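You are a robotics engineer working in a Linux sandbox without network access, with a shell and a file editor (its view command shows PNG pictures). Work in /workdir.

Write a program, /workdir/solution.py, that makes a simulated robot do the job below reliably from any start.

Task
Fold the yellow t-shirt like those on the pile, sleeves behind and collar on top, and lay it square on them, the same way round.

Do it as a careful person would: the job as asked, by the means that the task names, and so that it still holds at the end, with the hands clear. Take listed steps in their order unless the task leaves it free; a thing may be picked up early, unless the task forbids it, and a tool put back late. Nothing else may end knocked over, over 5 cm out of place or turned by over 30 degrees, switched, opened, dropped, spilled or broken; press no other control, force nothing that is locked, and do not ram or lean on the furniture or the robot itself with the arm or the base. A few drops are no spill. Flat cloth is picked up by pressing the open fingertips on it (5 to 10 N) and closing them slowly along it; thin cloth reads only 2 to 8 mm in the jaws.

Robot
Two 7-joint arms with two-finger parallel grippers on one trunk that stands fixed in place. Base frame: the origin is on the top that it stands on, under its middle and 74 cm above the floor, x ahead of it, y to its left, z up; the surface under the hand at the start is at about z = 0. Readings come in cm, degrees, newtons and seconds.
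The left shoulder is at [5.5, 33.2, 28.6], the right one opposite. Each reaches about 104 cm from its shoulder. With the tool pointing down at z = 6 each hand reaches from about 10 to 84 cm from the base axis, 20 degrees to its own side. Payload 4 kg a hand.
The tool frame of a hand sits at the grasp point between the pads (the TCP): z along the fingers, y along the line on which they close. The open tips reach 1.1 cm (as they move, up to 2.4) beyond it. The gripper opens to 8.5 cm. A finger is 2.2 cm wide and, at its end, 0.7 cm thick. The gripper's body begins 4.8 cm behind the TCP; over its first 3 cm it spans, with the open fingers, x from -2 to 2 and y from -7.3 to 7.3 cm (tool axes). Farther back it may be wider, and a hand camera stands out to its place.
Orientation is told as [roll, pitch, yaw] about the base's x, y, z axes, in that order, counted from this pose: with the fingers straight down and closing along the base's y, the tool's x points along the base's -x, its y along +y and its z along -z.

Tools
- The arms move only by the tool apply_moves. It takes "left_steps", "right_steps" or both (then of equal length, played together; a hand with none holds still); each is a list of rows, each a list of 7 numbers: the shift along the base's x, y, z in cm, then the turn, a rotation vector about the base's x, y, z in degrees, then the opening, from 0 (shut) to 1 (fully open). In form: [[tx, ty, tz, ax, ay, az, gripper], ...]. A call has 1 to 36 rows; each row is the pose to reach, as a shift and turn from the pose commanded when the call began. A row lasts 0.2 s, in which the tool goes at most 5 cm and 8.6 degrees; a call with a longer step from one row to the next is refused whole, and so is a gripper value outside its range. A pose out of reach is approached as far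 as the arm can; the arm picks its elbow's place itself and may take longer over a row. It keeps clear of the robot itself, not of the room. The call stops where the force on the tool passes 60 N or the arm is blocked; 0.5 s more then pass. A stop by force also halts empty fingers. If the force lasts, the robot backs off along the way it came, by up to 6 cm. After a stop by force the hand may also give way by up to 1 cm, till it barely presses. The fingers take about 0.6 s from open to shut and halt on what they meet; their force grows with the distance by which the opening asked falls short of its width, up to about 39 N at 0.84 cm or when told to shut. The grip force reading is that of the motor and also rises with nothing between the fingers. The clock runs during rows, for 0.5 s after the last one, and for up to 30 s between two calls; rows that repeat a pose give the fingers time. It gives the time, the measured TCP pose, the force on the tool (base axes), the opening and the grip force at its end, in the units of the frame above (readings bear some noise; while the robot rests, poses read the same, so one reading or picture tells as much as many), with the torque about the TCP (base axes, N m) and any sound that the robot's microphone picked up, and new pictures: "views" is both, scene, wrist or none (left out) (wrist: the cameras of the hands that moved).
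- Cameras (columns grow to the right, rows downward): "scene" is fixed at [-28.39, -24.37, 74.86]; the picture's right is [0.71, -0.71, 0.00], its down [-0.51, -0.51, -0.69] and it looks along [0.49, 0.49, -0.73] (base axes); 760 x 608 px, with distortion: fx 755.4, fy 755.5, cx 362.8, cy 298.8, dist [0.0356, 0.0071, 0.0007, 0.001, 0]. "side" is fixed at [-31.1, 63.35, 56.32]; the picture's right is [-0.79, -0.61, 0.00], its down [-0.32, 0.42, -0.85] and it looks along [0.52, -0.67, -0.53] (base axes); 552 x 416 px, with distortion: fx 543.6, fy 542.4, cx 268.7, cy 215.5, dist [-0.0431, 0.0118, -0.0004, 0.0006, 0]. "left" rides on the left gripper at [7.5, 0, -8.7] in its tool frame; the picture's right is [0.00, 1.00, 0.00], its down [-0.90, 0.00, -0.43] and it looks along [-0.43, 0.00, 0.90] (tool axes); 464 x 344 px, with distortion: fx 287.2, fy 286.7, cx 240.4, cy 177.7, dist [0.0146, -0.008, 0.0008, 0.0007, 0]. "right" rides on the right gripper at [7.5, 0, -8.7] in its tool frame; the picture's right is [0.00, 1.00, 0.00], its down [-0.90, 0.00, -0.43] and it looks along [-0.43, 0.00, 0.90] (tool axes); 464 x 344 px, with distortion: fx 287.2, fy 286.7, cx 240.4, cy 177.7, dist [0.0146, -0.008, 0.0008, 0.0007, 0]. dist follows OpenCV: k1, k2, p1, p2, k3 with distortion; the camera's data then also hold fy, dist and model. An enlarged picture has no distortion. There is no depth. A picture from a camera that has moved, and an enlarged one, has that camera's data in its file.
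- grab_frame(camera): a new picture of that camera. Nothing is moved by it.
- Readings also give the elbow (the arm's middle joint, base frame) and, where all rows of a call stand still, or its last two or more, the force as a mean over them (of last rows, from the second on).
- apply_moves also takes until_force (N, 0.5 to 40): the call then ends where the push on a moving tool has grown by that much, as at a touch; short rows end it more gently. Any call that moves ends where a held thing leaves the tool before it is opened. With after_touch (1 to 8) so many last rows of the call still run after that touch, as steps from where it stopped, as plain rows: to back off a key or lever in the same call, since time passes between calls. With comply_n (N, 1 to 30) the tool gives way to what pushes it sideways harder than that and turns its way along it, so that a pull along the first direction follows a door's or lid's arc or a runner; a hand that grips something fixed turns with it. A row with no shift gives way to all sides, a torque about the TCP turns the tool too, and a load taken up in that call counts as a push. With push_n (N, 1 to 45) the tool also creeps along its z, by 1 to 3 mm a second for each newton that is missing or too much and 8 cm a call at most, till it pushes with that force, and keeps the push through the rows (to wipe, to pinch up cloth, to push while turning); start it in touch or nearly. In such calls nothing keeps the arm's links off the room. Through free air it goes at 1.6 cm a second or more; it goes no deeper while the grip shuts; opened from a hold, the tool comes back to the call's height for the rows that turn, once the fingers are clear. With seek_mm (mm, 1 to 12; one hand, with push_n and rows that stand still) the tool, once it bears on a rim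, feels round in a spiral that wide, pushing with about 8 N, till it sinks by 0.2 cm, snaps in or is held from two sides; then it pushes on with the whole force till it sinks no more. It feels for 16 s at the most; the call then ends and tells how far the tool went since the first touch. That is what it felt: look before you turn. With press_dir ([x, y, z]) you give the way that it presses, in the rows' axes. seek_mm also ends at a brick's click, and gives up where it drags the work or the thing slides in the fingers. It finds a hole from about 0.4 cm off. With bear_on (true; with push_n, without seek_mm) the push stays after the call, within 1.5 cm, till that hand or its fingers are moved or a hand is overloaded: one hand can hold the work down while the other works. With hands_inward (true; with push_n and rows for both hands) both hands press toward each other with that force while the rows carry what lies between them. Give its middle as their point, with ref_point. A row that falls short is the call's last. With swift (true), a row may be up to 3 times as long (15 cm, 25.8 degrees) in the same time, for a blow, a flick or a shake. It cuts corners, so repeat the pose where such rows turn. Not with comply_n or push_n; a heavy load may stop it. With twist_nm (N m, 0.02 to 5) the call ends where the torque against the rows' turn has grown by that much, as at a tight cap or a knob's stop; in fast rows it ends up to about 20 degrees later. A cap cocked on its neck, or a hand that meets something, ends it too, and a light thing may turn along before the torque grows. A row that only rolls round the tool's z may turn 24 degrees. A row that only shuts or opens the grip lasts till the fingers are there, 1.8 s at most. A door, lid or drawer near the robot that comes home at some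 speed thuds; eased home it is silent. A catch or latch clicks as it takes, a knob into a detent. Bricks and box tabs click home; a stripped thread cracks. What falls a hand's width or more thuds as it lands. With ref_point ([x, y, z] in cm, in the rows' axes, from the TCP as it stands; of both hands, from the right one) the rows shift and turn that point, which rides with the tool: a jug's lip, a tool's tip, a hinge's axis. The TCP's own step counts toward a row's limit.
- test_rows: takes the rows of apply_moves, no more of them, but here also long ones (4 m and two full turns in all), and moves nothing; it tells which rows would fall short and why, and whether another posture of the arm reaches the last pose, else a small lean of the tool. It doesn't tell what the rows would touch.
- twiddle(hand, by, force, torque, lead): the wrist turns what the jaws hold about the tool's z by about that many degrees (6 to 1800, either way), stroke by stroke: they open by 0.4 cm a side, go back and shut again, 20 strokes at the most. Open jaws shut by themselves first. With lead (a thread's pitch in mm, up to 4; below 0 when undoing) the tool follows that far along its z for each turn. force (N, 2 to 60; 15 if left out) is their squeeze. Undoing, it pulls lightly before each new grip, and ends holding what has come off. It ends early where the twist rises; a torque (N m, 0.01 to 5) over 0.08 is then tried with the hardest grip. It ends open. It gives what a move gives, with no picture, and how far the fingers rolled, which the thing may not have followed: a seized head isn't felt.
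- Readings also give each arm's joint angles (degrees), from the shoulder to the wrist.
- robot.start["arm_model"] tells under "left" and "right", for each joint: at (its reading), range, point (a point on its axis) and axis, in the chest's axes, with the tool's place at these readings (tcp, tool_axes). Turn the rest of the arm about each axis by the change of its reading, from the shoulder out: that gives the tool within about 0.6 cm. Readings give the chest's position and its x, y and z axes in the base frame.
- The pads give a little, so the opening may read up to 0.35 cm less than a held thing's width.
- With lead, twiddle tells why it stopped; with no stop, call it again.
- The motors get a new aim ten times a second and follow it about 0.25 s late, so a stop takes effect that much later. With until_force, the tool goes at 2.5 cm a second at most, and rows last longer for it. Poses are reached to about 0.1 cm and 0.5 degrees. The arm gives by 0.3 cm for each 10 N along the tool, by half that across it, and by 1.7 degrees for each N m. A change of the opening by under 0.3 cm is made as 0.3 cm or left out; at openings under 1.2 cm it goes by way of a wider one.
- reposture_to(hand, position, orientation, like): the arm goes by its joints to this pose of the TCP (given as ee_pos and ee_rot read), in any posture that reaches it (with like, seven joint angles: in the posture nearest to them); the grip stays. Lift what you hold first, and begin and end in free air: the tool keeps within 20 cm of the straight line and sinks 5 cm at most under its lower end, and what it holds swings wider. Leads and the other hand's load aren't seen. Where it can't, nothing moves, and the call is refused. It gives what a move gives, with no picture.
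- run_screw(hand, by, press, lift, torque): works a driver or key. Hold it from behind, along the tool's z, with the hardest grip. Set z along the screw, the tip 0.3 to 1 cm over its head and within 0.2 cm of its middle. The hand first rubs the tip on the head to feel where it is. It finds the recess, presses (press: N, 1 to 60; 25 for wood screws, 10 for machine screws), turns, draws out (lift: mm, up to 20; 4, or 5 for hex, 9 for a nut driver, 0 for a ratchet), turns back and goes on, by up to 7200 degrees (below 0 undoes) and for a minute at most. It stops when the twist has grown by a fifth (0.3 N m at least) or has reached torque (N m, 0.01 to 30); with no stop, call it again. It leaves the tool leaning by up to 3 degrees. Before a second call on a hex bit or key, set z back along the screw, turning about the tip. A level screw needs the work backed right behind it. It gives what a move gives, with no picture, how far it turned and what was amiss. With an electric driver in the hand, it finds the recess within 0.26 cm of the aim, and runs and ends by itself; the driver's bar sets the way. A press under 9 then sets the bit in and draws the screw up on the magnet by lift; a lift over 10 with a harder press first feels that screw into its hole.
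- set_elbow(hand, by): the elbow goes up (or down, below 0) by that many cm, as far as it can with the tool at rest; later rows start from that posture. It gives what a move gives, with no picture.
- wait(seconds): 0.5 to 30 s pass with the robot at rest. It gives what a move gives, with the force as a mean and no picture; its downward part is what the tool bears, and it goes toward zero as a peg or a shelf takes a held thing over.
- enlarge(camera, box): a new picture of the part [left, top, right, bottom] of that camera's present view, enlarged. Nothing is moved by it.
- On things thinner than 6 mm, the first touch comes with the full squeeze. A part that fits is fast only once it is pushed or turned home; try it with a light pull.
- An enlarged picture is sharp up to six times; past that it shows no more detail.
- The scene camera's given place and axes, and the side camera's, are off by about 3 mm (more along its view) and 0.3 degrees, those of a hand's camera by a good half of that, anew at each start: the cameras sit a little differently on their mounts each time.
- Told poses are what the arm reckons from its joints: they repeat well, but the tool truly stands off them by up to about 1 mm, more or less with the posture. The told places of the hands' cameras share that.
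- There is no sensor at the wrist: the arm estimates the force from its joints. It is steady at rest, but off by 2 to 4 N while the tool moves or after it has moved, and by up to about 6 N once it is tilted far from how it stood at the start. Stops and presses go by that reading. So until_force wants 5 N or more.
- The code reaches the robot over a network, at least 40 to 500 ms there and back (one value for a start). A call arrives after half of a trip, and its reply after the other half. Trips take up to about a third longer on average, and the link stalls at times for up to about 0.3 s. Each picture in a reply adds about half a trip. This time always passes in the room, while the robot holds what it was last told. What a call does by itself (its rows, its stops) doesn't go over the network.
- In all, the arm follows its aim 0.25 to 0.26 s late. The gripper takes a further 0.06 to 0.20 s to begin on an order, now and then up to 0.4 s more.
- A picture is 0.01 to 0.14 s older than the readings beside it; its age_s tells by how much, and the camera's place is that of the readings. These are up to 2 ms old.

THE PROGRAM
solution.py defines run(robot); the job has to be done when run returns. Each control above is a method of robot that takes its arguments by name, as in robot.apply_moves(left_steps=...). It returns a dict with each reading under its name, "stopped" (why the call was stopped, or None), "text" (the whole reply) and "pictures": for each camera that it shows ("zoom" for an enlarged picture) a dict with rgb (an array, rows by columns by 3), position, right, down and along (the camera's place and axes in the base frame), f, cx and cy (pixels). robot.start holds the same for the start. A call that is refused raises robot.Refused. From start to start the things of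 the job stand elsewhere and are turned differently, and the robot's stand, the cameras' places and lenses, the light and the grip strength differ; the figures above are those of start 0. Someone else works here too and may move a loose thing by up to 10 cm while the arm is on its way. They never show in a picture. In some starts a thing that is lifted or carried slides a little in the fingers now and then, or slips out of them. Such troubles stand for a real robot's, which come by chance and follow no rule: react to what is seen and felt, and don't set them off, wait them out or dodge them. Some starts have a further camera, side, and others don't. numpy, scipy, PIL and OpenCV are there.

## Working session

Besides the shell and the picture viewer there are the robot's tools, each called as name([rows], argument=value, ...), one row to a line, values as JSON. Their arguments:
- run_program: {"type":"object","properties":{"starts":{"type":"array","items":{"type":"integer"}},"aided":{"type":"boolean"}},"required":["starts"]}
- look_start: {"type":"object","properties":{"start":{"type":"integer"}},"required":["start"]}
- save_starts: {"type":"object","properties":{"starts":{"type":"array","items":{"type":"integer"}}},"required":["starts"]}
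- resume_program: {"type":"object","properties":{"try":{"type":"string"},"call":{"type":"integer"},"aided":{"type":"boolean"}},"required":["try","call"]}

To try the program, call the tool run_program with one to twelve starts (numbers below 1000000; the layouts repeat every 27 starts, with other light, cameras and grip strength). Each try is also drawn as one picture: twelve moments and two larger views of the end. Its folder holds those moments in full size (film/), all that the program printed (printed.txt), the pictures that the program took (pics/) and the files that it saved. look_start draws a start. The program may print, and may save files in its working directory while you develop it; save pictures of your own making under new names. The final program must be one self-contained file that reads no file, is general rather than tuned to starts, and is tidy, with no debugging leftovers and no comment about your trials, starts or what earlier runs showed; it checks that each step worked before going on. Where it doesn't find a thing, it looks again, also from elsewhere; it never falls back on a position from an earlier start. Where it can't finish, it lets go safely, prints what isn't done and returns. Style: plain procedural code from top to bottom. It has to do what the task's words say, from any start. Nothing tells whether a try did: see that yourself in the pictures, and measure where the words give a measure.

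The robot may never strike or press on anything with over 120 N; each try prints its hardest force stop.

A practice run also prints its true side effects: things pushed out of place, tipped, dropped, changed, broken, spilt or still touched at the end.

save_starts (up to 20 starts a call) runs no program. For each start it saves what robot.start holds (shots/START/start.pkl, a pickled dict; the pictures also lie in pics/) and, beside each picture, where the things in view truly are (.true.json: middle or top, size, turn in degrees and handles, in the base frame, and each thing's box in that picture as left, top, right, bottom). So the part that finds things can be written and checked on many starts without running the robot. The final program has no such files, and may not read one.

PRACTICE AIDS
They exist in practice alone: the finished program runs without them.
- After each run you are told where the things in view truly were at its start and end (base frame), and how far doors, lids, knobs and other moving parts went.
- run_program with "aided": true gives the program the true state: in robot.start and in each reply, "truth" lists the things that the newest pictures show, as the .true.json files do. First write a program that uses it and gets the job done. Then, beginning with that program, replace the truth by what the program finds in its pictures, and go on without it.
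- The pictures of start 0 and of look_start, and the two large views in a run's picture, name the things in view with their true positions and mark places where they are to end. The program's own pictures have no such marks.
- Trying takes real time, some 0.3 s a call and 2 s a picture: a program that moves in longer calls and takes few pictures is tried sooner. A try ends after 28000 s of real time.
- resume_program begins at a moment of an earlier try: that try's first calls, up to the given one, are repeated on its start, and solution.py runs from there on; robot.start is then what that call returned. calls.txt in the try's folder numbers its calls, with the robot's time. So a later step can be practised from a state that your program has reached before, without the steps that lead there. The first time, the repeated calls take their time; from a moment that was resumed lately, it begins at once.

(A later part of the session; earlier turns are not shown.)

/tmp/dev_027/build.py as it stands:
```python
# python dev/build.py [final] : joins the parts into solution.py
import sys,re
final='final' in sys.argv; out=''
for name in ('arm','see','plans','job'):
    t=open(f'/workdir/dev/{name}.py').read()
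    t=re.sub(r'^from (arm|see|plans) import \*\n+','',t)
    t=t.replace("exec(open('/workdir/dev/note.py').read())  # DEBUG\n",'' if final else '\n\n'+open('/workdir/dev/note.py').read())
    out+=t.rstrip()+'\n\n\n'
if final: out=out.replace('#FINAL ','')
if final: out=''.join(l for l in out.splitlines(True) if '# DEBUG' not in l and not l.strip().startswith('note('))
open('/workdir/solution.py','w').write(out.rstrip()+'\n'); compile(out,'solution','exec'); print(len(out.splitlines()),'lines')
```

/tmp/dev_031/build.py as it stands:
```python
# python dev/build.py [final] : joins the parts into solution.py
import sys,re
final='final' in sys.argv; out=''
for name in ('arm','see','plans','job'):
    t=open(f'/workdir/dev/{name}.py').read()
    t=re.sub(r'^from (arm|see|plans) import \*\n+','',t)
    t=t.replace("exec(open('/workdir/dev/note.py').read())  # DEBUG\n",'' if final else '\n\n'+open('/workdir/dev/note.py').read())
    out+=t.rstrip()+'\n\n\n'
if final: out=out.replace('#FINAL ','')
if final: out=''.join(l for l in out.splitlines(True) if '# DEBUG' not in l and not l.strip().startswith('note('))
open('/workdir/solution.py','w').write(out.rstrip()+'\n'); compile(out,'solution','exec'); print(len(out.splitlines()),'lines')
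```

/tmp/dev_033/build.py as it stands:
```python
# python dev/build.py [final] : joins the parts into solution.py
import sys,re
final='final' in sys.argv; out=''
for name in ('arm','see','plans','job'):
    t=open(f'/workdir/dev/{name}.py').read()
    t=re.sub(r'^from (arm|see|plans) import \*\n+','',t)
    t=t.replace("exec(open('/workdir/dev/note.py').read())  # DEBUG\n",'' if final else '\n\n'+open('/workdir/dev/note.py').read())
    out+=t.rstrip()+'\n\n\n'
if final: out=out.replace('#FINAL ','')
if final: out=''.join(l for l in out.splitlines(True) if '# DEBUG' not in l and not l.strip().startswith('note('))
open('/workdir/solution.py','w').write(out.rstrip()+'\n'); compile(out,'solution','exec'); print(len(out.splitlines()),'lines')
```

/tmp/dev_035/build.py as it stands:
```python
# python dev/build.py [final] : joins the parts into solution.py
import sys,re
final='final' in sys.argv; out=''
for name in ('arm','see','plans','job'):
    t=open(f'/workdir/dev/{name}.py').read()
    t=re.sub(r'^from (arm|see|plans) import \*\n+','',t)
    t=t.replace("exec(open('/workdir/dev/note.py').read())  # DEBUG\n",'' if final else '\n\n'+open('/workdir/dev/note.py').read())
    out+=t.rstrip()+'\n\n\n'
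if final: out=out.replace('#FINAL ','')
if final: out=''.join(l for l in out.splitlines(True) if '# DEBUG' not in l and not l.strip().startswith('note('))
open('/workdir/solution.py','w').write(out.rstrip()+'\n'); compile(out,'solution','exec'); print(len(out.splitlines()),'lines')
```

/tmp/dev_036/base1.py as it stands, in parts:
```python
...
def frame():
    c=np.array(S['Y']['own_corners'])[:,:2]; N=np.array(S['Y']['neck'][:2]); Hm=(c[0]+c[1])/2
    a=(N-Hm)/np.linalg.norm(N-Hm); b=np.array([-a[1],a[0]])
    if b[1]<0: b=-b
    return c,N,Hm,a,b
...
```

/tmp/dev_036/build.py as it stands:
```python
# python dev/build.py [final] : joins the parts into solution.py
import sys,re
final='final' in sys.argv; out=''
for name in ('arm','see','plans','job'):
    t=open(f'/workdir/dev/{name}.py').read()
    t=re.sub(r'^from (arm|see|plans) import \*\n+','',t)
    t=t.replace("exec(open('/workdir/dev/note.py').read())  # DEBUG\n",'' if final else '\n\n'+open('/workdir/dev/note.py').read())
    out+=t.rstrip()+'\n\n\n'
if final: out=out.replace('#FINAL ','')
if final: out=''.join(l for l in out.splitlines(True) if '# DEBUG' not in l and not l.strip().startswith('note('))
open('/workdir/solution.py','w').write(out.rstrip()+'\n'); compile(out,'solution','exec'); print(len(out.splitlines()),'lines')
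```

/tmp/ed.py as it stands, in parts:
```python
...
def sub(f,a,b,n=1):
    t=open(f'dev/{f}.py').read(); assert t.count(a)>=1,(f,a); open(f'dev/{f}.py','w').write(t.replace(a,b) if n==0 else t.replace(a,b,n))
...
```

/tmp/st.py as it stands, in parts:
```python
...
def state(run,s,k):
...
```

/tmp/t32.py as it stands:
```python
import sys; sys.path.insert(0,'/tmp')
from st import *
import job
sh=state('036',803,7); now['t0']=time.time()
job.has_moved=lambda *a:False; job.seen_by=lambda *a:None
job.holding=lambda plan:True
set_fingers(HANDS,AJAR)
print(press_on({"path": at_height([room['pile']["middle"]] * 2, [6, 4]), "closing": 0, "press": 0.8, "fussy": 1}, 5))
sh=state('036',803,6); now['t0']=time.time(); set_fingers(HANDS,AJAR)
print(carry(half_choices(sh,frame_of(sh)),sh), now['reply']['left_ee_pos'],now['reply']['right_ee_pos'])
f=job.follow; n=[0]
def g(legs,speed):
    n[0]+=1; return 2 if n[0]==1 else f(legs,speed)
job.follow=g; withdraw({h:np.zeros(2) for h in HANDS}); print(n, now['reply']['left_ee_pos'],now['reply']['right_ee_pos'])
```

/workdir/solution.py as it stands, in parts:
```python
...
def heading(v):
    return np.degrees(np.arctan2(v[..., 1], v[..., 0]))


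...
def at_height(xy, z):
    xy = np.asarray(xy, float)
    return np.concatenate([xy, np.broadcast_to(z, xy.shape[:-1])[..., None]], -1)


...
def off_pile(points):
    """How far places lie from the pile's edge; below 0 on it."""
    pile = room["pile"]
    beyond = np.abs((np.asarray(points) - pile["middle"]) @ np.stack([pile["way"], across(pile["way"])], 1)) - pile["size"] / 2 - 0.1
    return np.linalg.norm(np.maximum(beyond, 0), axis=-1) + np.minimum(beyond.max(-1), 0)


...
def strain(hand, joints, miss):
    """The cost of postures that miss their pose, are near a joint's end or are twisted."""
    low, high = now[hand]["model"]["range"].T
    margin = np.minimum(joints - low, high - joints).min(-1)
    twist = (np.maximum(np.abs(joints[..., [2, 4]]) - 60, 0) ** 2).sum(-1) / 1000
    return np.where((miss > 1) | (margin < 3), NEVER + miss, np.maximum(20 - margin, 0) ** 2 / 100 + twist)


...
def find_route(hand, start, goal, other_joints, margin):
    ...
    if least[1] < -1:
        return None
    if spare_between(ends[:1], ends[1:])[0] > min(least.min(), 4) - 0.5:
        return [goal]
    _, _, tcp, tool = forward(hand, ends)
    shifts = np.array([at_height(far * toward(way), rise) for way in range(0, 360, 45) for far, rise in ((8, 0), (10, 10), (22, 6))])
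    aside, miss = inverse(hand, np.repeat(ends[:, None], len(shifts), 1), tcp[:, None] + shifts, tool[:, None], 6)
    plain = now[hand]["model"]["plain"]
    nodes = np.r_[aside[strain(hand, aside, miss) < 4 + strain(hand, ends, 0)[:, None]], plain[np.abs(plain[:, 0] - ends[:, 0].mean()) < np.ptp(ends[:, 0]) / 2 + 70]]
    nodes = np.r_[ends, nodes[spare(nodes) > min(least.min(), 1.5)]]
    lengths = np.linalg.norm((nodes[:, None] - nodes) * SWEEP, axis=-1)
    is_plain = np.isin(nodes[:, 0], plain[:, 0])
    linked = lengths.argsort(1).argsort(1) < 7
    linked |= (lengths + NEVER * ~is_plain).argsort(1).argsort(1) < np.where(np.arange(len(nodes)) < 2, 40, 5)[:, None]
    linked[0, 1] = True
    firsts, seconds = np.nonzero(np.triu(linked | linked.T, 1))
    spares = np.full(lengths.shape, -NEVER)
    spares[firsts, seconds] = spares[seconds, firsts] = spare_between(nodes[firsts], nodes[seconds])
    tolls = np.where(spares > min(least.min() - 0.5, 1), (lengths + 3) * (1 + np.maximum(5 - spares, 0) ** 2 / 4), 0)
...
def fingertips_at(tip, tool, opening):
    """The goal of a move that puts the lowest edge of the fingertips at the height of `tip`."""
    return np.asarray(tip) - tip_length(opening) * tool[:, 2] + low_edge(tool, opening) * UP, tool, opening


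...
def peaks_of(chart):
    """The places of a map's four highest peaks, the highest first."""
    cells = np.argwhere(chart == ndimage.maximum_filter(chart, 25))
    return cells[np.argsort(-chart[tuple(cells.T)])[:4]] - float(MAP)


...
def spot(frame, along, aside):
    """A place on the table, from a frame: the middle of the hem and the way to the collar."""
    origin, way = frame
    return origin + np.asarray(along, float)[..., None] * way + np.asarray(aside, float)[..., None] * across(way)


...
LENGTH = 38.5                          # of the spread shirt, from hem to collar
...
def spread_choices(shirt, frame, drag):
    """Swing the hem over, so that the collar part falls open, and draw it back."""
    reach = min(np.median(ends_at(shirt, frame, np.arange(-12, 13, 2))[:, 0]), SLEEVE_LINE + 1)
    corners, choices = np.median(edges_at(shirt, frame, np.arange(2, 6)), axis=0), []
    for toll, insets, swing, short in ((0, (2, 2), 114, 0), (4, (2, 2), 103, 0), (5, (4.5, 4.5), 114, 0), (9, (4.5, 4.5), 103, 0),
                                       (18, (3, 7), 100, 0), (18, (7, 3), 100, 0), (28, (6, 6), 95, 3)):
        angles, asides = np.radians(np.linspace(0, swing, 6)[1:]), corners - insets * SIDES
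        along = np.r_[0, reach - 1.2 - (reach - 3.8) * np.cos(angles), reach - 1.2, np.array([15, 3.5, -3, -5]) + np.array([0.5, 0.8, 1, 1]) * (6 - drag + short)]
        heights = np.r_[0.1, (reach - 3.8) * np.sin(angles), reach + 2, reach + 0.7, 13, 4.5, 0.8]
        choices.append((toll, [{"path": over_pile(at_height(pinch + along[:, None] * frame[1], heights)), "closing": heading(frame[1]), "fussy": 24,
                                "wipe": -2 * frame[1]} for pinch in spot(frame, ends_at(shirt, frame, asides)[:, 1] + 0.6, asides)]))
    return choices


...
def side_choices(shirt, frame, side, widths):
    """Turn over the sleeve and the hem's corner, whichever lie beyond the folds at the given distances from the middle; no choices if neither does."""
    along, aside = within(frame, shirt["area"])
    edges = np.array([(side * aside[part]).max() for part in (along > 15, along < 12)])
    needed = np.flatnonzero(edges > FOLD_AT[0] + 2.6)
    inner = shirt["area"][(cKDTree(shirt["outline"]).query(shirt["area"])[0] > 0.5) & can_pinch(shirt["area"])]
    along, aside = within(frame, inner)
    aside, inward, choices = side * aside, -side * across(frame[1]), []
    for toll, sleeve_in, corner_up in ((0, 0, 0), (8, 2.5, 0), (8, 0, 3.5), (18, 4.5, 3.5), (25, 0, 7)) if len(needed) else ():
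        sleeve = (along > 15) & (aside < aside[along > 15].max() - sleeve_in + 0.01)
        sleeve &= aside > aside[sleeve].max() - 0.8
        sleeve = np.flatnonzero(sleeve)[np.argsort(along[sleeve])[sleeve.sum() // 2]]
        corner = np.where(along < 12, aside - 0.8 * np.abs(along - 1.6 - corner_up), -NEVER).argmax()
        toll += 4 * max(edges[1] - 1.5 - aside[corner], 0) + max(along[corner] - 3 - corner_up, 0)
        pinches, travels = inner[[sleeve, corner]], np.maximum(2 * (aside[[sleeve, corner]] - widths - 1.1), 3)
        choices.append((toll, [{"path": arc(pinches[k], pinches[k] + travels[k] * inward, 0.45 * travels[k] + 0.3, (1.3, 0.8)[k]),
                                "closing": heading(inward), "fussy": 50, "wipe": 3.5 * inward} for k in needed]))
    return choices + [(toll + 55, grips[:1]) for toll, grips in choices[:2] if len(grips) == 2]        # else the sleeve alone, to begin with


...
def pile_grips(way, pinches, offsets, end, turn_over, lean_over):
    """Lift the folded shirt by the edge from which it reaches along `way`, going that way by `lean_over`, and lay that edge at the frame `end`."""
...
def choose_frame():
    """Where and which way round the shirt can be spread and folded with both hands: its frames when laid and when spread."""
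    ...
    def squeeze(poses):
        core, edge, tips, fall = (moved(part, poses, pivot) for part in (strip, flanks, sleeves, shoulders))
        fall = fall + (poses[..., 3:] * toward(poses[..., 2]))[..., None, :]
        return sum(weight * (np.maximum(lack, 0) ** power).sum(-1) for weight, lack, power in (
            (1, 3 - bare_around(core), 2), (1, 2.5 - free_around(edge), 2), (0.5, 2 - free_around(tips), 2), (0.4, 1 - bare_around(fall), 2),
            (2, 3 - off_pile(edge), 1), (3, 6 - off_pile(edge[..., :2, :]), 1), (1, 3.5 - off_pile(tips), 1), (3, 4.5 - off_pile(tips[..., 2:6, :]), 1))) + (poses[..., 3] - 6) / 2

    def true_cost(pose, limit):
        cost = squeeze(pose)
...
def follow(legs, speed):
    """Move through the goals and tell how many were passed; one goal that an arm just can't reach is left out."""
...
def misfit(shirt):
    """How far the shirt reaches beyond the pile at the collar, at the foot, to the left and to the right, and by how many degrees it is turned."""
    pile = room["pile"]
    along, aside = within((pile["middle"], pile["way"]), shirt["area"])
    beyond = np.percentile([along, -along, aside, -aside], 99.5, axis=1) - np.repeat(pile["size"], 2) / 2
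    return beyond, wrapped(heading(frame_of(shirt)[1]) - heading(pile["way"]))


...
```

```bash
cd /workdir && sleep 45; sed -n '/^# -* looking/,$p' solution.py
```

```text
# ---------------------------------------------------------------- looking

def ring(centre, radius, height=0.0):
    return at_height(centre + np.r_[[(0, 0)], radius * toward(np.arange(0, 360, 45))], height)


def survey():
    """Look all round for the wall and the table's edges; gives the rough place of the shirt and some likely ones of the pile."""
    robot, own = now["robot"], []
    first = [seen_by(camera, robot.start) for camera in robot.start["pictures"]]
    set_fingers(HANDS, AJAR)
    body = np.concatenate([room["posts"]] + [np.c_[balls(hand, joints_now(hand)), RADII] for hand in HANDS])
    normals = toward(np.arange(0, 360, 22.5))
    room["walls"] = (normals, (body[:, :2] @ normals.T + body[:, 3:]).max(0) + 4)    # till the wall is known, the arms stay drawn in
    for ways, lead in (((45, 315, 225, 135), 2.5), ((90, 0, 270, 180), 1.2)):
        for way in ways:
            own += look_at(at_height([far * toward(way + aside) for far in (15, 30, 45, 60) for aside in range(-40, 41, 20)], 0), 66, 0.1)
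        wall = find_wall(first + own, lead)
        if wall:
            break
    else:
        raise Trouble("the wall behind the table doesn't show")
    room["walls"] = (wall[0][None], np.array([wall[1]]))
    yellow, light, blind = map_table(own)
    for _ in range(3):
        if len(blind) > 120:
            own += look_at(at_height(blind[::len(blind) // 20], 0), 55, 0.2)
            yellow, light, blind = map_table(own)
    return peaks_of(yellow)[0], peaks_of(light)


def find_pile(guesses):
    """Measure the pile, near one of the guesses, from a picture and, the first time, its height by touch."""
    known_top, used = room.get("pile", {}).get("top"), []
    for radii in ((15, 15), (24, 32)):
        for guess in guesses:
            top = known_top
            for radius in radii:
                pictures = look_at(ring(guess, radius, 3), min(2.4 * radius, 55), used=used)
                used += pictures
                pile = pictures and pile_outline(pictures[0], guess, (top or 4) - 0.9)
                if pile and top is None:
                    room["pile"] = dict(pile, top=4)
                    top = press_on({"path": at_height([pile["middle"]] * 2, [6, 4]), "closing": heading(pile["way"]), "press": 0.8, "fussy": 1}, 5)[0]
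                    pile = pile_outline(pictures[0], pile["middle"], top - 0.9)
                if pile and top > 1.5 and np.linalg.norm(pile["middle"] - guess) < radius - 9:
                    room["pile"] = dict(pile, top=top)
                    return
                guess = pile["middle"] if pile else guess
    raise Trouble("the pile doesn't show")


def find_shirt(expected, way, height, used=()):
    """The shirt as it lies now, looked for round the expected points and then farther afield; `way` is about that of its collar."""
    used, centre = list(used), (expected.min(0) + expected.max(0)) / 2
    for attempt in range(5):
        rim = expected[(expected @ toward(np.arange(0, 360, 30)).T).argmax(0)]
        rim = rim + (3 + 2 * attempt) * unit(rim - centre)
        targets = at_height(np.r_[rim, (rim + centre) / 2], 0)
        distance = 14 + 1.4 * np.linalg.norm(rim - centre, axis=1).max()
        pictures = look_at(targets, distance, used=used)
        shirt = pictures and shirt_in(pictures, centre, height)
        if shirt and 25 < len(shirt["hidden"]) and np.linalg.norm(shirt["area"].mean(0) - centre) < 8:
            pictures += look_at(np.r_[targets, at_height(shirt["hidden"][::len(shirt["hidden"]) // 24], 0)], distance, used=used + pictures)
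            shirt = shirt_in(pictures, centre, height)
        used += pictures
        if shirt:
            slant = np.linalg.norm(pictures[0]["position"][:2] - shirt["area"].mean(0)) / pictures[0]["position"][2]
            if (len(shirt["hidden"]) <= 25 + 25 * attempt) and slant < 0.5 + 0.15 * attempt:
                return dict(shirt, way=way, pictures=used)
            expected = shirt["outline"]
            centre = (expected.min(0) + expected.max(0)) / 2
        else:
            expected = centre + (expected - centre) * 1.4
    raise Trouble("the shirt doesn't show whole")


# ---------------------------------------------------------------- handling cloth

def pinch_and_path(grip):
    """The goals that bring the open fingers down on a grip, and those along its path, with its pause for the cloth to hang still."""
    down = [fingertips_at(grip["path"][0] + z * UP, grip["tools"][0], grip.get("opening", AJAR)) for z in (3, 1.2, 0)]
    return down, [fingertips_at(tip, tool, grip.get("press", 0)) for k, (tip, tool) in enumerate(zip(grip["path"], grip["tools"]))
                  for _ in range(6 if k == grip.get("pause") else 1)]


def approach(choices):
    """Bring the hands over the easiest of the choices of grips that the arms get through; gives the plan."""
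    for attempt in range(5):
        plan = easiest(choices)[1]
        if plan is None:
            raise Trouble("the hands can't reach")
        goals = {hand: grip["joints"] for hand, grip in plan.items()}
        if len(plan) == 1:
            (hand, grip), = plan.items()
            goals[OTHER[hand]] = out_of_the_way(OTHER[hand], grip["bodies"])
        if take_postures(goals):
            if shortfall({hand: sum(pinch_and_path(grip), []) for hand, grip in plan.items()}) < 0.5 + attempt:
                return plan
            now["missed"] += [grip["joints"] for grip in plan.values()]
            tried = [id(grip["path"]) for grip in plan.values()]
            choices = [(toll + 15 * (id(grips[0]["path"]) in tried), grips) for toll, grips in choices]
    raise Trouble("the arms find no way to the shirt")


def follow(legs, speed):
    """Move through the goals and tell how many were passed; one goal that an arm just can't reach is left out."""
    done, count = 0, len(next(iter(legs.values())))
    for left_out in (1, 0):
        if done == count or move({hand: leg[done:] for hand, leg in legs.items()}, speed):
            return count
        done += sum(np.linalg.norm([goal[0] - aim_now(hand)[0] for goal in leg[done:]], axis=1) for hand, leg in legs.items()).argmin()
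        if now["reply"]["stopped"]:
            break
        done += left_out
    return done


def rising(tcp, tool, opening):
    """The goals that draw the fingers back out of the cloth and lift them clear."""
    back = tcp - 2.5 * tool[:, 2]
    return [(back, tool, opening), (back + max(HOVER + 3.5 - back[2], 4) * UP, tool, AJAR)]


def withdraw(wipes):
    """Open the hands a little, stroke the pinched cloth flat by the given shifts, and lift them clear."""
    legs = {}
    for hand, wipe in wipes.items():
        tcp, tool = aim_now(hand)
        opening = max(AJAR, now[hand]["opening"])
        tcp = tcp + (low_edge(tool, opening) - low_edge(tool, now[hand]["opening"])) * UP
        legs[hand] = [(tcp + at_height(share * wipe, rise), tool, opening) for share, rise in ((0, 0), (0.6, 0.1), (1, 0.6))]
        legs[hand] += rising(*legs[hand][-1])
    if follow(legs, 3) < 5:
        for hand in legs:
            follow({hand: rising(*aim_now(hand), AJAR)}, 3)


def holding(plan):
    """Whether the jaws are as far apart as the layers of each grip keep them."""
    return all(grip.get("thickness", 0.06) < now["reply"][hand + "_opening"] < 1.6 for hand, grip in plan.items())


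def carry(choices, shirt):
    """Pinch the shirt, take it along the grips' paths and let go; tells whether that was done. What slips on the way is put back."""
    plan = approach(choices)
    hand = next(iter(plan))
    if has_moved(shirt, seen_by(hand, now["robot"].grab_frame(camera=hand)), plan[hand]["path"][0, :2]):
        return False
    legs = {hand: pinch_and_path(grip)[1] for hand, grip in plan.items()}
    move({hand: pinch_and_path(grip)[0] for hand, grip in plan.items()}, 2.5)
    move({hand: [(aim_now(hand)[0] + 0.08 * UP, aim_now(hand)[1], 0)] for hand in plan})
    count = len(legs[hand]) - 1
    done = follow({hand: leg[1:] for hand, leg in legs.items()}, 3.5) if holding(plan) else 0
    if count - 2 <= done < count:
        done += follow({hand: leg[done + 1:] for hand, leg in legs.items()}, 3.5)
    if 0 < done < count:
        follow({hand: leg[done:0:-1] + [(leg[0][0] + UP, *leg[0][1:])] for hand, leg in legs.items()}, 3.5)
    withdraw({hand: grip["wipe"] if "wipe" in grip and done == count else np.zeros(2) for hand, grip in plan.items()})
    return done == count


def press_on(grip, force):
    """Set the open fingertips down on something and, along the grip's path, slide it; gives the height of the touch and the pose (x, y, turn) reached."""
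    (hand, grip), = approach([(0, [grip])]).items()
    start, tool, opening = grip["path"][0], grip["tools"][0], grip["press"]
    move({hand: [fingertips_at(at_height(start[:2], 6.5), tool, opening)]})
    table_level = fingertips_at(at_height(start[:2], 0), tool, opening)
    move({hand: [table_level]}, 1, until_force=force)
    height = now["reply"][hand + "_ee_pos"][2] - table_level[0][2]
    if np.ptp(grip["path"][:, :2], axis=0).any() or np.any(grip.get("spin", 0)):
        follow({hand: [fingertips_at(at_height(tip[:2], height - 0.05), tool, opening) for tip, tool in zip(grip["path"][1:], grip["tools"][1:])]}, 2.5)
    tcp, turned = aim_now(hand)
    withdraw({hand: np.zeros(2)})
    return height, np.r_[(tcp + tip_length(opening) * turned[:, 2])[:2], heading(turned[:, 1]) - heading(tool[:, 1])]


def within_reach(shirt, choices_of, bearable, fixed_end):
    """Slide the shirt, if its grips cost more than is bearable, to where both hands can do them; gives the shirt as it then lies."""
    for attempt in range(6):
        cost = easiest(choices_of(shirt))[0]
        if cost < bearable + 12 * attempt:
            break
        route = plan_slide(shirt, choices_of, fixed_end)
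        if route is None or np.abs(route[-1] - route[0]).max() < 1:
            break
        for count in range(len(route), 1, -1):
            grip = {"path": at_height(route[:count, :2], 1.0), "spin": route[:count, 2], "closing": 0, "press": 0.8, "fussy": 1}
            if plan_grips([grip])[0] < 15 + 2 * count:
                break
        shirt = slid(shirt, press_on(grip, 7)[1])
        shirt = find_shirt(shirt["outline"], shirt["way"], shirt["height"])
    return shirt


# ---------------------------------------------------------------- the steps

def patch(frame, low, high, half):
    return spot(frame, [low, low, high, high], np.array([-1, 1, 1, -1]) * half)


def size_of(shirt):
    along, aside = within(frame_of(shirt), shirt["area"])
    return np.percentile(along, 99.9), np.ptp(np.percentile(aside, (0.1, 99.9)))


def sleeve_tips(shirt, frame):
    """The middles of the outermost ends to the left and to the right."""
    aside = within(frame, shirt["area"])[1]
    return np.array([shirt["area"][side * aside > (side * aside).max() - 1.6].mean(0) for side in SIDES])


def lay_out(shirt, frame):
    """Take the shirt by its sleeves and lay it out face down; its collar part is then still doubled over."""
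    def choices_of(shirt):
        sleeves = sleeves_in_heap(shirt, frame[1]) if size_of(shirt)[1] < 1.5 * SPAN else None
        return lay_choices(frame, *sleeves or (sleeve_tips(shirt, frame_of(shirt)), [heading(shirt["way"]) + 90] * 2))

    for _ in range(4):
        if size_of(shirt)[1] < 1.5 * SPAN and sleeves_in_heap(shirt, frame[1]) is None:
            shirt = find_shirt(shirt["outline"], shirt["way"], shirt["height"], shirt["pictures"])
        shirt = within_reach(shirt, choices_of, 16, fixed_end=True)
        held = carry(choices_of(shirt), shirt)
        shirt = find_shirt(np.r_[patch(frame, 0, SLEEVE_LINE, BODY), patch(frame, 26, 29, SPAN)] if held else shirt["outline"], frame[1], 0.5)
        length, width = size_of(shirt)
        if width > 1.75 * SPAN and length > SLEEVE_LINE - 4:
            return shirt
    raise Trouble("the shirt isn't laid out")


def spread(shirt, place):
    """Open the doubled collar part; where there is no room for the swing, draw the shirt back first."""
    for _ in range(4):
        frame = frame_of(shirt)
        drag = np.clip(within(place, frame[0])[0], 5.5, 11)
        choices = spread_choices(shirt, frame, drag)
        carry(choices if easiest(choices)[1] else pull_choices(shirt, frame, -4), shirt)
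        shirt = find_shirt(np.r_[patch(frame, -drag, LENGTH - drag, BODY), patch(frame, 22 - drag, 32 - drag, SPAN)], frame[1], 0.4)
        ends = ends_at(shirt, frame_of(shirt), np.arange(-12, 13, 2))[:, 0]
        if np.median(ends) > SLEEVE_LINE + 3 or ends[4:-4].mean() > ends[[0, -1]].max() + 2:        # longer now, or the collar stands out
            return shirt
    raise Trouble("the shirt isn't spread")


def shoulders_lack(shirt):
    """By how much the shirt is too short at its two shoulders."""
    return SHOULDER - ends_at(shirt, frame_of(shirt), 9 * SIDES)[:, 0]


def smooth(shirt, place):
    """Draw pleats and tucks, which show in the outline, out along the table, else through the air; then draw the shirt to its place."""
    for rise, bearable in ((0, 1), (1, 1.7), (0, NEVER)):
        frame, lack = frame_of(shirt), shoulders_lack(shirt)
        ahead = within(place, frame[0])[0]
        if max(lack.mean(), lack.max() - 1.2, 2 * (neck_of(shirt, frame) is None)) > bearable:
            length = max(lack.mean() + 1.2, 2.2, -ahead)
        elif -2.5 < ahead < 5:
            break
        else:
            length, rise = -0.75 * ahead, 0
        choices = pull_choices(shirt, frame, length, rise)
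        if easiest(choices, 40 + 10 * max(lack.mean(), 1))[1]:
            carry(choices, shirt)
            shirt = find_shirt(np.r_[shirt["outline"], shirt["outline"] + length * frame[1]], frame[1], 0.4)
    return shirt


def flatten(shirt, laid, place):
    """Lay the crumpled shirt out flat and face down, once more if it comes out short or shows its print."""
    for _ in range(2):
        shirt = smooth(spread(lay_out(shirt, laid), place), place)
        if shoulders_lack(shirt).max() < 6.5 and len(shirt["print"]) * CELL ** 2 < 25:
            return shirt
    raise Trouble("the shirt doesn't lie smooth and face down")


def middle_line(shirt, side, half):
    """The frame through the middles of hem and collar; the hem's is `half` in from the edge opposite to the side."""
    frame = frame_of(shirt)
    edge = np.median(edges_at(shirt, frame, np.arange(2, 9))[:, int(side > 0)])
    frame = (spot(frame, 0, edge + side * half), frame[1])
    neck = neck_of(shirt, frame)
    return frame if neck is None else (frame[0], unit(neck - frame[0]))


def fold_sides(shirt):
    """Fold each side in, with its sleeve; where the hands can't do that together, they do it one after the other."""
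    widths, half = FOLD_AT, np.ptp(np.median(edges_at(shirt, frame_of(shirt), np.arange(2, 9)), axis=0)) / 2
    for side in SIDES[np.argsort(off_pile(sleeve_tips(shirt, frame_of(shirt))))]:
        for attempt in range(5):
            frame = middle_line(shirt, side, half)
            reached = side * edges_at(shirt, frame, np.arange(2, 33, 2))[:, int(side < 0)]
            choices = side_choices(shirt, frame, side, widths)
            if not choices:
                break
            if attempt == 4:
                raise Trouble("a side isn't folded in")
            held = carry(choices, shirt)
            shirt = find_shirt(shirt["outline"][side * within(frame, shirt["outline"])[1] < (12 if held else SPAN + 5)], frame[1], 0.6)
        half = np.median(reached[:4])
        widths = FOLD_AT + np.clip(FOLD_AT - [np.median(reached[9:]), half], -2, (2, 0)) / 2
    return shirt


def fold_in_half(shirt):
    """Fold the hem up to the shoulders."""
    for _ in range(3):
        shirt = within_reach(shirt, lambda shirt: half_choices(shirt, frame_of(shirt)), 100, fixed_end=False)
        frame = frame_of(shirt)
        held = carry(half_choices(shirt, frame), shirt)
        shirt = find_shirt(patch(frame, LENGTH / 2 - 1 if held else 0, LENGTH + 1, 10), frame[1], 1.2)
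        if size_of(shirt)[0] < 0.7 * LENGTH:
            return shirt
    raise Trouble("the shirt isn't folded in half")


def misfit(shirt):
    """How far the shirt reaches beyond the pile at the collar, at the foot, to the left and to the right, and by how many degrees it is turned."""
    pile = room["pile"]
    along, aside = within((pile["middle"], pile["way"]), shirt["area"])
    beyond = np.percentile([along, -along, aside, -aside], 99.5, axis=1) - np.repeat(pile["size"], 2) / 2
    return beyond, wrapped(heading(frame_of(shirt)[1]) - heading(pile["way"]))


def sticking_out(shirt):
    """The largest step in the folded shirt's sides, as where a lower layer peeps out."""
    edges = edges_at(shirt, frame_of(shirt), np.arange(2, size_of(shirt)[0] - 3, 0.5))
    return np.abs(edges[4:] - edges[:-4]).max()


def put_on_pile(shirt):
    """Turn the folded shirt face up onto the pile, and lay it anew while it isn't square on it."""
    def choices_of(shirt):
        frame, pile, length = frame_of(shirt), room["pile"], size_of(shirt)[0]
        turn_over = off_pile(shirt["area"].mean(0)) > 0
        length = np.clip(length + 1.5 * turn_over, 19.5, 21.5)        # the pinch draws the upper layer out a little
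        inset = 1 + 0.5 * bool(misses) if turn_over else max(misfit(shirt)[0][1] + 0.7, 1)        # on the pile, the pinch has to lie within its edge
        end = (spot((pile["middle"] + shift, pile["way"]), inset - 1 - length / 2, 0), pile["way"])
        edges = edges_at(shirt, frame, [2, 3, 4]).mean(0)
        asides = edges.mean() + SIDES * max(np.ptp(edges) / 2 - 2.2, 5.6)
        pinches = spot(frame, ends_at(shirt, frame, asides)[:, 1] + inset, asides)
        return [(toll, [dict(grip, thickness=0.06 if misses > 1 else 0.35) for grip in pile_grips(frame[1], pinches, 1.03 * asides, end, turn_over, lean_over)])
                for toll, lean_over in ((0, 15), (2 if turn_over else 10, 5))]

    shift, layings, misses = np.zeros(2), 0, 0
    while misses < 4:
        if off_pile(shirt["area"].mean(0)) > 0:
            shirt = within_reach(shirt, choices_of, 16, fixed_end=True)
            find_pile([room["pile"]["middle"]])
        elif easiest(choices_of(shirt))[1] is None:
            break
        held, pile = carry(choices_of(shirt), shirt), room["pile"]
        shirt = find_shirt(ring(pile["middle"], 13)[:, :2] if held else shirt["outline"], pile["way"] if held else shirt["way"], 1.0)
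        if not held or off_pile(shirt["area"].mean(0)) > 0:
            misses += 1
            continue
        beyond, askew = misfit(shirt)
        if max(np.abs(beyond).max(), np.abs(beyond[::2] + beyond[1::2]).max()) < 2.5 and abs(askew) < 10 and sticking_out(shirt) < 1.6:
            return
        offset = spot((0, pile["way"]), beyond[0] - beyond[1], beyond[2] - beyond[3]) / 2
        layings += 1
        if layings == 3 or np.linalg.norm(offset) < 1 and abs(askew) < 5:        # laying it anew mends its place, not its shape
            break
        shift, misses = shift - 0.7 * offset, 0
    raise Trouble("the folded shirt isn't square on the pile")


def let_go():
    """Open the hands and lift those that are low."""
    for hand in HANDS:
        if aim_now(hand)[0][2] < HOVER or now[hand]["opening"] < AJAR:
            withdraw({hand: np.zeros(2)})


def run(robot):
    now.update(robot=robot, reply=robot.start)
    read_arms(robot.start)
    try:
        heap, piles = survey()
        find_pile(piles)
        chart_reach()
        laid, place = choose_frame()
        shirt = find_shirt(ring(heap, 12)[:, :2], place[1], 1.2)
        shirt = flatten(shirt, laid, place)
        shirt = fold_sides(shirt)
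        shirt = fold_in_half(shirt)
        put_on_pile(shirt)
    except (Trouble, robot.Refused, ValueError, IndexError) as trouble:
        let_go()
        print("Not done:", trouble)
```

```bash
cd /workdir && python - <<'E'
import sys; sys.path.insert(0,'/tmp')
from ed import *
sub('see','np.argwhere(chart == ndimage.maximum_filter(chart, 25))','np.argwhere((chart == ndimage.maximum_filter(chart, 25)) & (chart > 0))')
sub('job','''    """Set the open fingertips down on something and, along the grip's path, slide it; gives the height of the touch and the pose (x, y, turn) reached."""''',
 '''    """Set the fingertips down on something and slide it along the grip's path; gives the height of the touch and the pose (x, y, turn) reached."""''')
sub('job','''        inset = 1 + 0.5 * bool(misses) if turn_over else max(misfit(shirt)[0][1] + 0.7, 1)        # on the pile, the pinch has to lie within its edge''',
 '''        inset = 1 + 0.5 * bool(misses) if turn_over else max(misfit(shirt)[0][1] + 0.7, 1)        # a pinch on the pile lies within its edge''')
sub('job','''        return [(toll, [dict(grip, thickness=0.06 if misses > 1 else 0.35) for grip in pile_grips(frame[1], pinches, 1.03 * asides, end, turn_over, lean_over)])
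''','''        return [(toll, [dict(grip, thickness=0.06 if misses > 1 else 0.35)
                        for grip in pile_grips(frame[1], pinches, 1.03 * asides, end, turn_over, lean_over)])
''')
sub('job','''        follow({hand: [fingertips_at(at_height(tip[:2], height - 0.05), tool, opening) for tip, tool in zip(grip["path"][1:], grip["tools"][1:])]}, 2.5)
''','''        tips = at_height(grip["path"][1:, :2], height - 0.05)
        follow({hand: [fingertips_at(tip, turned, opening) for tip, turned in zip(tips, grip["tools"][1:])]}, 2.5)
''')
E
python dev/build.py final && python -m py_compile solution.py && awk 'length>150 {print FNR": "length}' solution.py; OMP_NUM_THREADS=1 python /tmp/t32.py; cp -r dev /tmp/dev_037; cp solution.py /tmp/final_037.py; md5sum solution.py
```

```text
1538 lines
324: 166
890: 162
912: 151
1073: 179
(np.float64(0.0), array([ 44.03474447, -24.55051459,   0.        ]))
True [23.84, 12.28, 12.5] [36.33, 8.81, 12.5]
[3] [23.33, 11.4, 18.78] [36.72, 8.63, 18.96]
29e49e8e3be2e96d4f3915dcdbe54fb2  solution.py
```

```bash
cd /workdir && python - <<'E'
import sys; sys.path.insert(0,'/tmp')
from ed import *
sub('arm','''    nodes = np.r_[aside[strain(hand, aside, miss) < 4 + strain(hand, ends, 0)[:, None]], plain[np.abs(plain[:, 0] - ends[:, 0].mean()) < np.ptp(ends[:, 0]) / 2 + 70]]
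''','''    nodes = np.r_[aside[strain(hand, aside, miss) < 4 + strain(hand, ends, 0)[:, None]],
                  plain[np.abs(plain[:, 0] - ends[:, 0].mean()) < np.ptp(ends[:, 0]) / 2 + 70]]
''')
sub('plans','''        along = np.r_[0, reach - 1.2 - (reach - 3.8) * np.cos(angles), reach - 1.2, np.array([15, 3.5, -3, -5]) + np.array([0.5, 0.8, 1, 1]) * (6 - drag + short)]
''','''        back = np.array([15, 3.5, -3, -5]) + np.array([0.5, 0.8, 1, 1]) * (6 - drag + short)
        along = np.r_[0, reach - 1.2 - (reach - 3.8) * np.cos(angles), reach - 1.2, back]
''')
sub('plans','''"""Turn over the sleeve and the hem's corner, whichever lie beyond the folds at the given distances from the middle; no choices if neither does."""''',
 '''"""Turn over the sleeve and the hem's corner, whichever lie beyond the folds at these distances from the middle; no choices if neither does."""''')
sub('plans','''        return sum(weight * (np.maximum(lack, 0) ** power).sum(-1) for weight, lack, power in (
''','''        return (poses[..., 3] - 6) / 2 + sum(weight * (np.maximum(lack, 0) ** power).sum(-1) for weight, lack, power in (
''')
sub('plans','''            (2, 3 - off_pile(edge), 1), (3, 6 - off_pile(edge[..., :2, :]), 1), (1, 3.5 - off_pile(tips), 1), (3, 4.5 - off_pile(tips[..., 2:6, :]), 1))) + (poses[..., 3] - 6) / 2
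''','''            (2, 3 - off_pile(edge), 1), (3, 6 - off_pile(edge[..., :2, :]), 1),
            (1, 3.5 - off_pile(tips), 1), (3, 4.5 - off_pile(tips[..., 2:6, :]), 1)))
''')
E
export OMP_NUM_THREADS=1 OPENBLAS_NUM_THREADS=1; python dev/build.py final && python -m py_compile solution.py && awk 'length>150 {print FNR": "length}' solution.py; python - <<'E'
import sys; sys.path.insert(0,'/tmp')
from st import *
sh=state('036',803,2); t=time.time(); laid,place=choose_frame(); print(spot(place,LENGTH/2,0),heading(place[1]),time.time()-t)
E
python /tmp/t32.py; rm -rf /tmp/dev_037; cp -r dev /tmp/dev_037; cp solution.py /tmp/final_037.py; md5sum solution.py
```

```text
1541 lines
[25. -3.] 59.99999999999999 61.71348261833191
(np.float64(0.0), array([ 44.03474447, -24.55051459,   0.        ]))
True [23.84, 12.28, 12.5] [36.33, 8.81, 12.5]
[3] [23.33, 11.4, 18.78] [36.72, 8.63, 18.96]
09712a7d1458b305467624cc27a6947b  solution.py
```

run_program(starts=[807,808,809,810,811,812,813,814,815,816,817,818])

```text
start 807: the program ran to its end; ended at 554 s after 206 calls; force stops 0; side effects: none; picture: runs/037_start807/film.png
truly, at the start (base frame, cm): yellow t-shirt middle [-18.5, 13.4, 2.3], its own corners (two of the hem, then the upper outer ends) [[-23.4, 5.7, 0.2], [-14.3, 6.5, 1.5], [-8.3, 11.2, 1.1], [-28.2, 18.0, 0.1]], the middle of its top edge [-8.6, 18.7, 1.4], 24% lying open; folded white t-shirt middle [23.2, -0.1, 3.0], turned -55.0 degrees; folded teal t-shirt middle [23.2, 0.5, 1.0], turned -58.0 degrees
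truly, at the end (base frame, cm): yellow t-shirt middle [23.0, -0.9, 5.4], its own corners (two of the hem, then the upper outer ends) [[26.2, 7.1, 4.5], [31.1, -0.5, 4.7], [24.7, 2.3, 5.0], [28.4, -2.6, 6.3]], the middle of its top edge [31.0, 6.1, 4.1], 30% lying open; folded white t-shirt middle [23.2, -0.1, 3.0], turned -55.0 degrees; folded teal t-shirt middle [23.2, 0.5, 1.0], turned -58.0 degrees

start 808: the program ran to its end; ended at 430 s after 155 calls; force stops 0; side effects: none; picture: runs/037_start808/film.png
truly, at the start (base frame, cm): yellow t-shirt middle [14.9, 12.3, 2.3], its own corners (two of the hem, then the upper outer ends) [[5.9, 11.0, 0.2], [12.5, 4.6, 1.5], [19.8, 3.1, 1.1], [12.2, 22.7, 0.1]], the middle of its top edge [25.4, 8.2, 1.4], 24% lying open; folded white t-shirt middle [30.9, -21.8, 3.0], turned -51.0 degrees; folded teal t-shirt middle [30.8, -21.6, 1.0], turned -54.0 degrees
truly, at the end (base frame, cm): yellow t-shirt middle [30.2, -22.3, 5.6], its own corners (two of the hem, then the upper outer ends) [[31.5, -13.4, 4.5], [37.8, -20.1, 4.2], [32.4, -16.7, 5.9], [34.3, -23.1, 6.2]], the middle of its top edge [38.6, -17.4, 4.2], 28% lying open; folded white t-shirt middle [30.9, -21.8, 3.0], turned -51.0 degrees; folded teal t-shirt middle [30.8, -21.6, 1.0], turned -54.0 degrees

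start 809: the program ran to its end; ended at 493 s after 181 calls; force stops 0; side effects: none; picture: runs/037_start809/film.png
truly, at the start (base frame, cm): yellow t-shirt middle [9.3, -14.6, 2.3], its own corners (two of the hem, then the upper outer ends) [[4.3, -22.2, 0.2], [13.5, -21.6, 1.5], [19.4, -17.1, 1.1], [-0.3, -9.8, 0.1]], the middle of its top edge [19.3, -9.5, 1.4], 24% lying open; folded white t-shirt middle [41.3, -21.4, 3.0], turned -49.0 degrees; folded teal t-shirt middle [41.4, -20.7, 1.0], turned -52.0 degrees
truly, at the end (base frame, cm): yellow t-shirt middle [40.7, -22.2, 5.8], its own corners (two of the hem, then the upper outer ends) [[39.8, -11.9, 4.6], [47.9, -21.3, 4.6], [41.1, -18.1, 5.4], [46.8, -23.2, 6.7]], the middle of its top edge [49.7, -15.8, 4.2], 29% lying open; folded white t-shirt middle [41.3, -21.4, 3.0], turned -49.0 degrees; folded teal t-shirt middle [41.4, -20.7, 1.0], turned -52.0 degrees

start 810: the program ran to its end; ended at 515 s after 193 calls; force stops 0; side effects: none; picture: runs/037_start810/film.png
truly, at the start (base frame, cm): yellow t-shirt middle [-14.4, 10.9, 2.3], its own corners (two of the hem, then the upper outer ends) [[-19.4, 3.3, 0.2], [-10.3, 4.0, 1.5], [-4.3, 8.4, 1.1], [-23.9, 15.8, 0.1]], the middle of its top edge [-4.3, 16.0, 1.4], 24% lying open; folded white t-shirt middle [24.2, -2.7, 3.0], turned -53.0 degrees; folded teal t-shirt middle [24.3, -2.1, 1.0], turned -55.0 degrees
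truly, at the end (base frame, cm): yellow t-shirt middle [24.0, -3.7, 5.4], its own corners (two of the hem, then the upper outer ends) [[27.7, 7.8, 5.4], [35.1, -4.6, 5.1], [25.8, -0.5, 4.5], [28.9, -2.0, 6.2]], the middle of its top edge [30.9, 2.4, 4.4], 29% lying open; folded white t-shirt middle [24.2, -2.7, 3.0], turned -53.0 degrees; folded teal t-shirt middle [24.3, -2.1, 1.0], turned -55.0 degrees

start 811: the program ran to its end; ended at 682 s after 251 calls; force stops 0; side effects: none; picture: runs/037_start811/film.png
truly, at the start (base frame, cm): yellow t-shirt middle [-18.1, 10.8, 2.3], its own corners (two of the hem, then the upper outer ends) [[-22.9, 3.1, 0.2], [-13.8, 4.0, 1.5], [-7.9, 8.7, 1.1], [-27.8, 15.4, 0.1]], the middle of its top edge [-8.2, 16.2, 1.4], 24% lying open; folded white t-shirt middle [22.4, -3.3, 3.0], turned -63.0 degrees; folded teal t-shirt middle [22.4, -2.9, 1.0], turned -66.0 degrees
truly, at the end (base frame, cm): yellow t-shirt middle [22.0, -3.7, 5.7], its own corners (two of the hem, then the upper outer ends) [[26.7, 4.5, 4.8], [27.5, -3.8, 4.4], [25.5, 1.1, 5.7], [27.5, -4.5, 6.7]], the middle of its top edge [31.1, 1.7, 4.1], 29% lying open; folded white t-shirt middle [22.4, -3.3, 3.0], turned -63.0 degrees; folded teal t-shirt middle [22.4, -2.9, 1.0], turned -66.0 degrees

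start 812: the program ran to its end; ended at 522 s after 191 calls; force stops 0; side effects: none; picture: runs/037_start812/film.png
truly, at the start (base frame, cm): yellow t-shirt middle [12.6, -12.8, 2.3], its own corners (two of the hem, then the upper outer ends) [[6.7, -19.7, 0.2], [15.9, -20.2, 1.5], [22.4, -16.4, 1.1], [3.7, -6.8, 0.1]], the middle of its top edge [23.1, -8.9, 1.4], 24% lying open; folded white t-shirt middle [41.9, -21.6, 3.0], turned -34.0 degrees; folded teal t-shirt middle [41.5, -20.6, 1.0], turned -37.0 degrees
truly, at the end (base frame, cm): yellow t-shirt middle [42.0, -22.9, 5.6], its own corners (two of the hem, then the upper outer ends) [[39.1, -15.3, 5.0], [49.5, -20.4, 4.2], [46.6, -22.2, 6.5], [40.0, -19.0, 4.9]], the middle of its top edge [48.6, -13.9, 4.2], 31% lying open; folded white t-shirt middle [41.9, -21.6, 3.0], turned -34.0 degrees; folded teal t-shirt middle [41.5, -20.6, 1.0], turned -37.0 degrees

start 813: the program ran to its end; ended at 787 s after 270 calls; force stops 0; side effects: none; picture: runs/037_start813/film.png
truly, at the start (base frame, cm): yellow t-shirt middle [-14.7, 13.8, 2.3], its own corners (two of the hem, then the upper outer ends) [[-20.4, 6.7, 0.2], [-11.2, 6.5, 1.5], [-4.8, 10.4, 1.1], [-23.7, 19.6, 0.1]], the middle of its top edge [-4.2, 17.9, 1.4], 24% lying open; folded white t-shirt middle [22.4, -3.6, 3.0], turned -65.0 degrees; folded teal t-shirt middle [22.4, -3.2, 1.0], turned -68.0 degrees
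truly, at the end (base frame, cm): yellow t-shirt middle [22.2, -4.0, 5.5], its own corners (two of the hem, then the upper outer ends) [[27.2, 6.1, 4.1], [29.6, -5.9, 5.2], [24.9, -1.6, 5.2], [27.7, -2.5, 5.8]], the middle of its top edge [31.2, -0.1, 4.2], 31% lying open; folded white t-shirt middle [22.3, -3.6, 3.0], turned -65.0 degrees; folded teal t-shirt middle [22.4, -3.2, 1.0], turned -68.0 degrees

start 814: the program ran to its end; ended at 604 s after 209 calls; force stops 0; side effects: none; picture: runs/037_start814/film.png
truly, at the start (base frame, cm): yellow t-shirt middle [10.9, -12.7, 2.3], its own corners (two of the hem, then the upper outer ends) [[5.4, -20.0, 0.2], [14.5, -19.9, 1.5], [20.8, -15.8, 1.1], [1.7, -7.2, 0.1]], the middle of its top edge [21.2, -8.3, 1.4], 24% lying open; folded white t-shirt middle [43.1, -23.8, 3.0], turned -11.0 degrees; folded teal t-shirt middle [42.8, -23.5, 1.0], turned -13.0 degrees
truly, at the end (base frame, cm): yellow t-shirt middle [43.2, -25.2, 5.9], its own corners (two of the hem, then the upper outer ends) [[39.6, -19.2, 4.5], [48.8, -20.9, 4.5], [45.9, -25.1, 6.2], [46.8, -21.7, 7.1]], the middle of its top edge [44.6, -14.3, 4.4], 29% lying open; folded white t-shirt middle [43.1, -23.8, 3.0], turned -11.0 degrees; folded teal t-shirt middle [42.8, -23.5, 1.0], turned -13.0 degrees

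start 815: the program ran to its end; ended at 539 s after 188 calls; force stops 0; side effects: none; picture: runs/037_start815/film.png
truly, at the start (base frame, cm): yellow t-shirt middle [13.5, 16.2, 2.3], its own corners (two of the hem, then the upper outer ends) [[4.6, 14.3, 0.2], [11.5, 8.3, 1.5], [18.9, 7.3, 1.1], [10.0, 26.3, 0.1]], the middle of its top edge [24.2, 12.7, 1.4], 24% lying open; folded white t-shirt middle [29.8, -20.4, 3.0], turned -63.0 degrees; folded teal t-shirt middle [29.9, -19.5, 1.0], turned -66.0 degrees
truly, at the end (base frame, cm): yellow t-shirt middle [30.7, -20.7, 5.6], its own corners (two of the hem, then the upper outer ends) [[35.2, -11.1, 4.5], [38.1, -20.5, 4.4], [34.1, -15.0, 6.0], [36.0, -20.8, 5.2]], the middle of its top edge [38.9, -18.3, 4.3], 27% lying open; folded white t-shirt middle [29.8, -20.4, 3.0], turned -63.0 degrees; folded teal t-shirt middle [29.9, -19.5, 1.0], turned -66.0 degrees

start 816: the program ran to its end; ended at 656 s after 233 calls; force stops 0; side effects: none; picture: runs/037_start816/film.png
truly, at the start (base frame, cm): yellow t-shirt middle [9.9, -13.3, 2.3], its own corners (two of the hem, then the upper outer ends) [[5.0, -21.0, 0.2], [14.1, -20.2, 1.5], [20.1, -15.7, 1.1], [0.3, -8.6, 0.1]], the middle of its top edge [19.9, -8.1, 1.4], 24% lying open; folded white t-shirt middle [41.2, -22.5, 3.0], turned -26.0 degrees; folded teal t-shirt middle [40.6, -21.5, 1.0], turned -29.0 degrees
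truly, at the end (base frame, cm): yellow t-shirt middle [40.7, -24.1, 5.6], its own corners (two of the hem, then the upper outer ends) [[40.4, -16.1, 4.2], [46.3, -19.4, 4.5], [44.2, -23.0, 5.0], [46.9, -23.1, 6.0]], the middle of its top edge [45.2, -14.3, 4.2], 28% lying open; folded white t-shirt middle [41.2, -22.5, 3.0], turned -26.0 degrees; folded teal t-shirt middle [40.7, -21.6, 1.0], turned -29.0 degrees

start 817: the program ran to its end; ended at 455 s after 165 calls; force stops 0; side effects: none; picture: runs/037_start817/film.png
truly, at the start (base frame, cm): yellow t-shirt middle [13.1, 14.3, 2.3], its own corners (two of the hem, then the upper outer ends) [[4.1, 13.2, 0.2], [10.5, 6.7, 1.5], [17.9, 5.1, 1.1], [10.5, 24.7, 0.1]], the middle of its top edge [23.5, 10.0, 1.4], 24% lying open; folded white t-shirt middle [28.7, -22.3, 3.0], turned -103.0 degrees; folded teal t-shirt middle [29.1, -21.9, 1.0], turned -106.0 degrees
truly, at the end (base frame, cm): yellow t-shirt middle [27.7, -22.8, 5.6], its own corners (two of the hem, then the upper outer ends) [[36.8, -21.4, 4.9], [31.9, -26.9, 4.4], [32.5, -21.8, 5.7], [30.4, -26.4, 5.6]], the middle of its top edge [37.7, -25.5, 4.2], 29% lying open; folded white t-shirt middle [28.7, -22.3, 3.0], turned -103.0 degrees; folded teal t-shirt middle [29.1, -21.9, 1.0], turned -106.0 degrees
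truly, parts that move: door turns from 0 (shut) to 100 (open) degrees: 0 at the start, 0 to 0 on the way, 0 at the end

start 818: the program ran to its end; ended at 547 s after 202 calls; force stops 0; side effects: none; picture: runs/037_start818/film.png
truly, at the start (base frame, cm): yellow t-shirt middle [-10.2, 11.3, 2.3], its own corners (two of the hem, then the upper outer ends) [[-16.1, 4.4, 0.2], [-7.0, 4.0, 1.5], [-0.5, 7.7, 1.1], [-19.2, 17.3, 0.1]], the middle of its top edge [0.3, 15.2, 1.4], 24% lying open; folded white t-shirt middle [28.2, -8.2, 3.0], turned -41.0 degrees; folded teal t-shirt middle [28.1, -7.3, 1.0], turned -43.0 degrees
truly, at the end (base frame, cm): yellow t-shirt middle [28.1, -8.7, 5.6], its own corners (two of the hem, then the upper outer ends) [[28.3, 2.0, 5.0], [34.5, -7.5, 4.4], [29.0, -3.3, 4.8], [34.1, -8.8, 6.4]], the middle of its top edge [34.1, 0.2, 4.1], 30% lying open; folded white t-shirt middle [28.2, -8.2, 3.0], turned -41.0 degrees; folded teal t-shirt middle [28.1, -7.3, 1.0], turned -43.0 degrees
```

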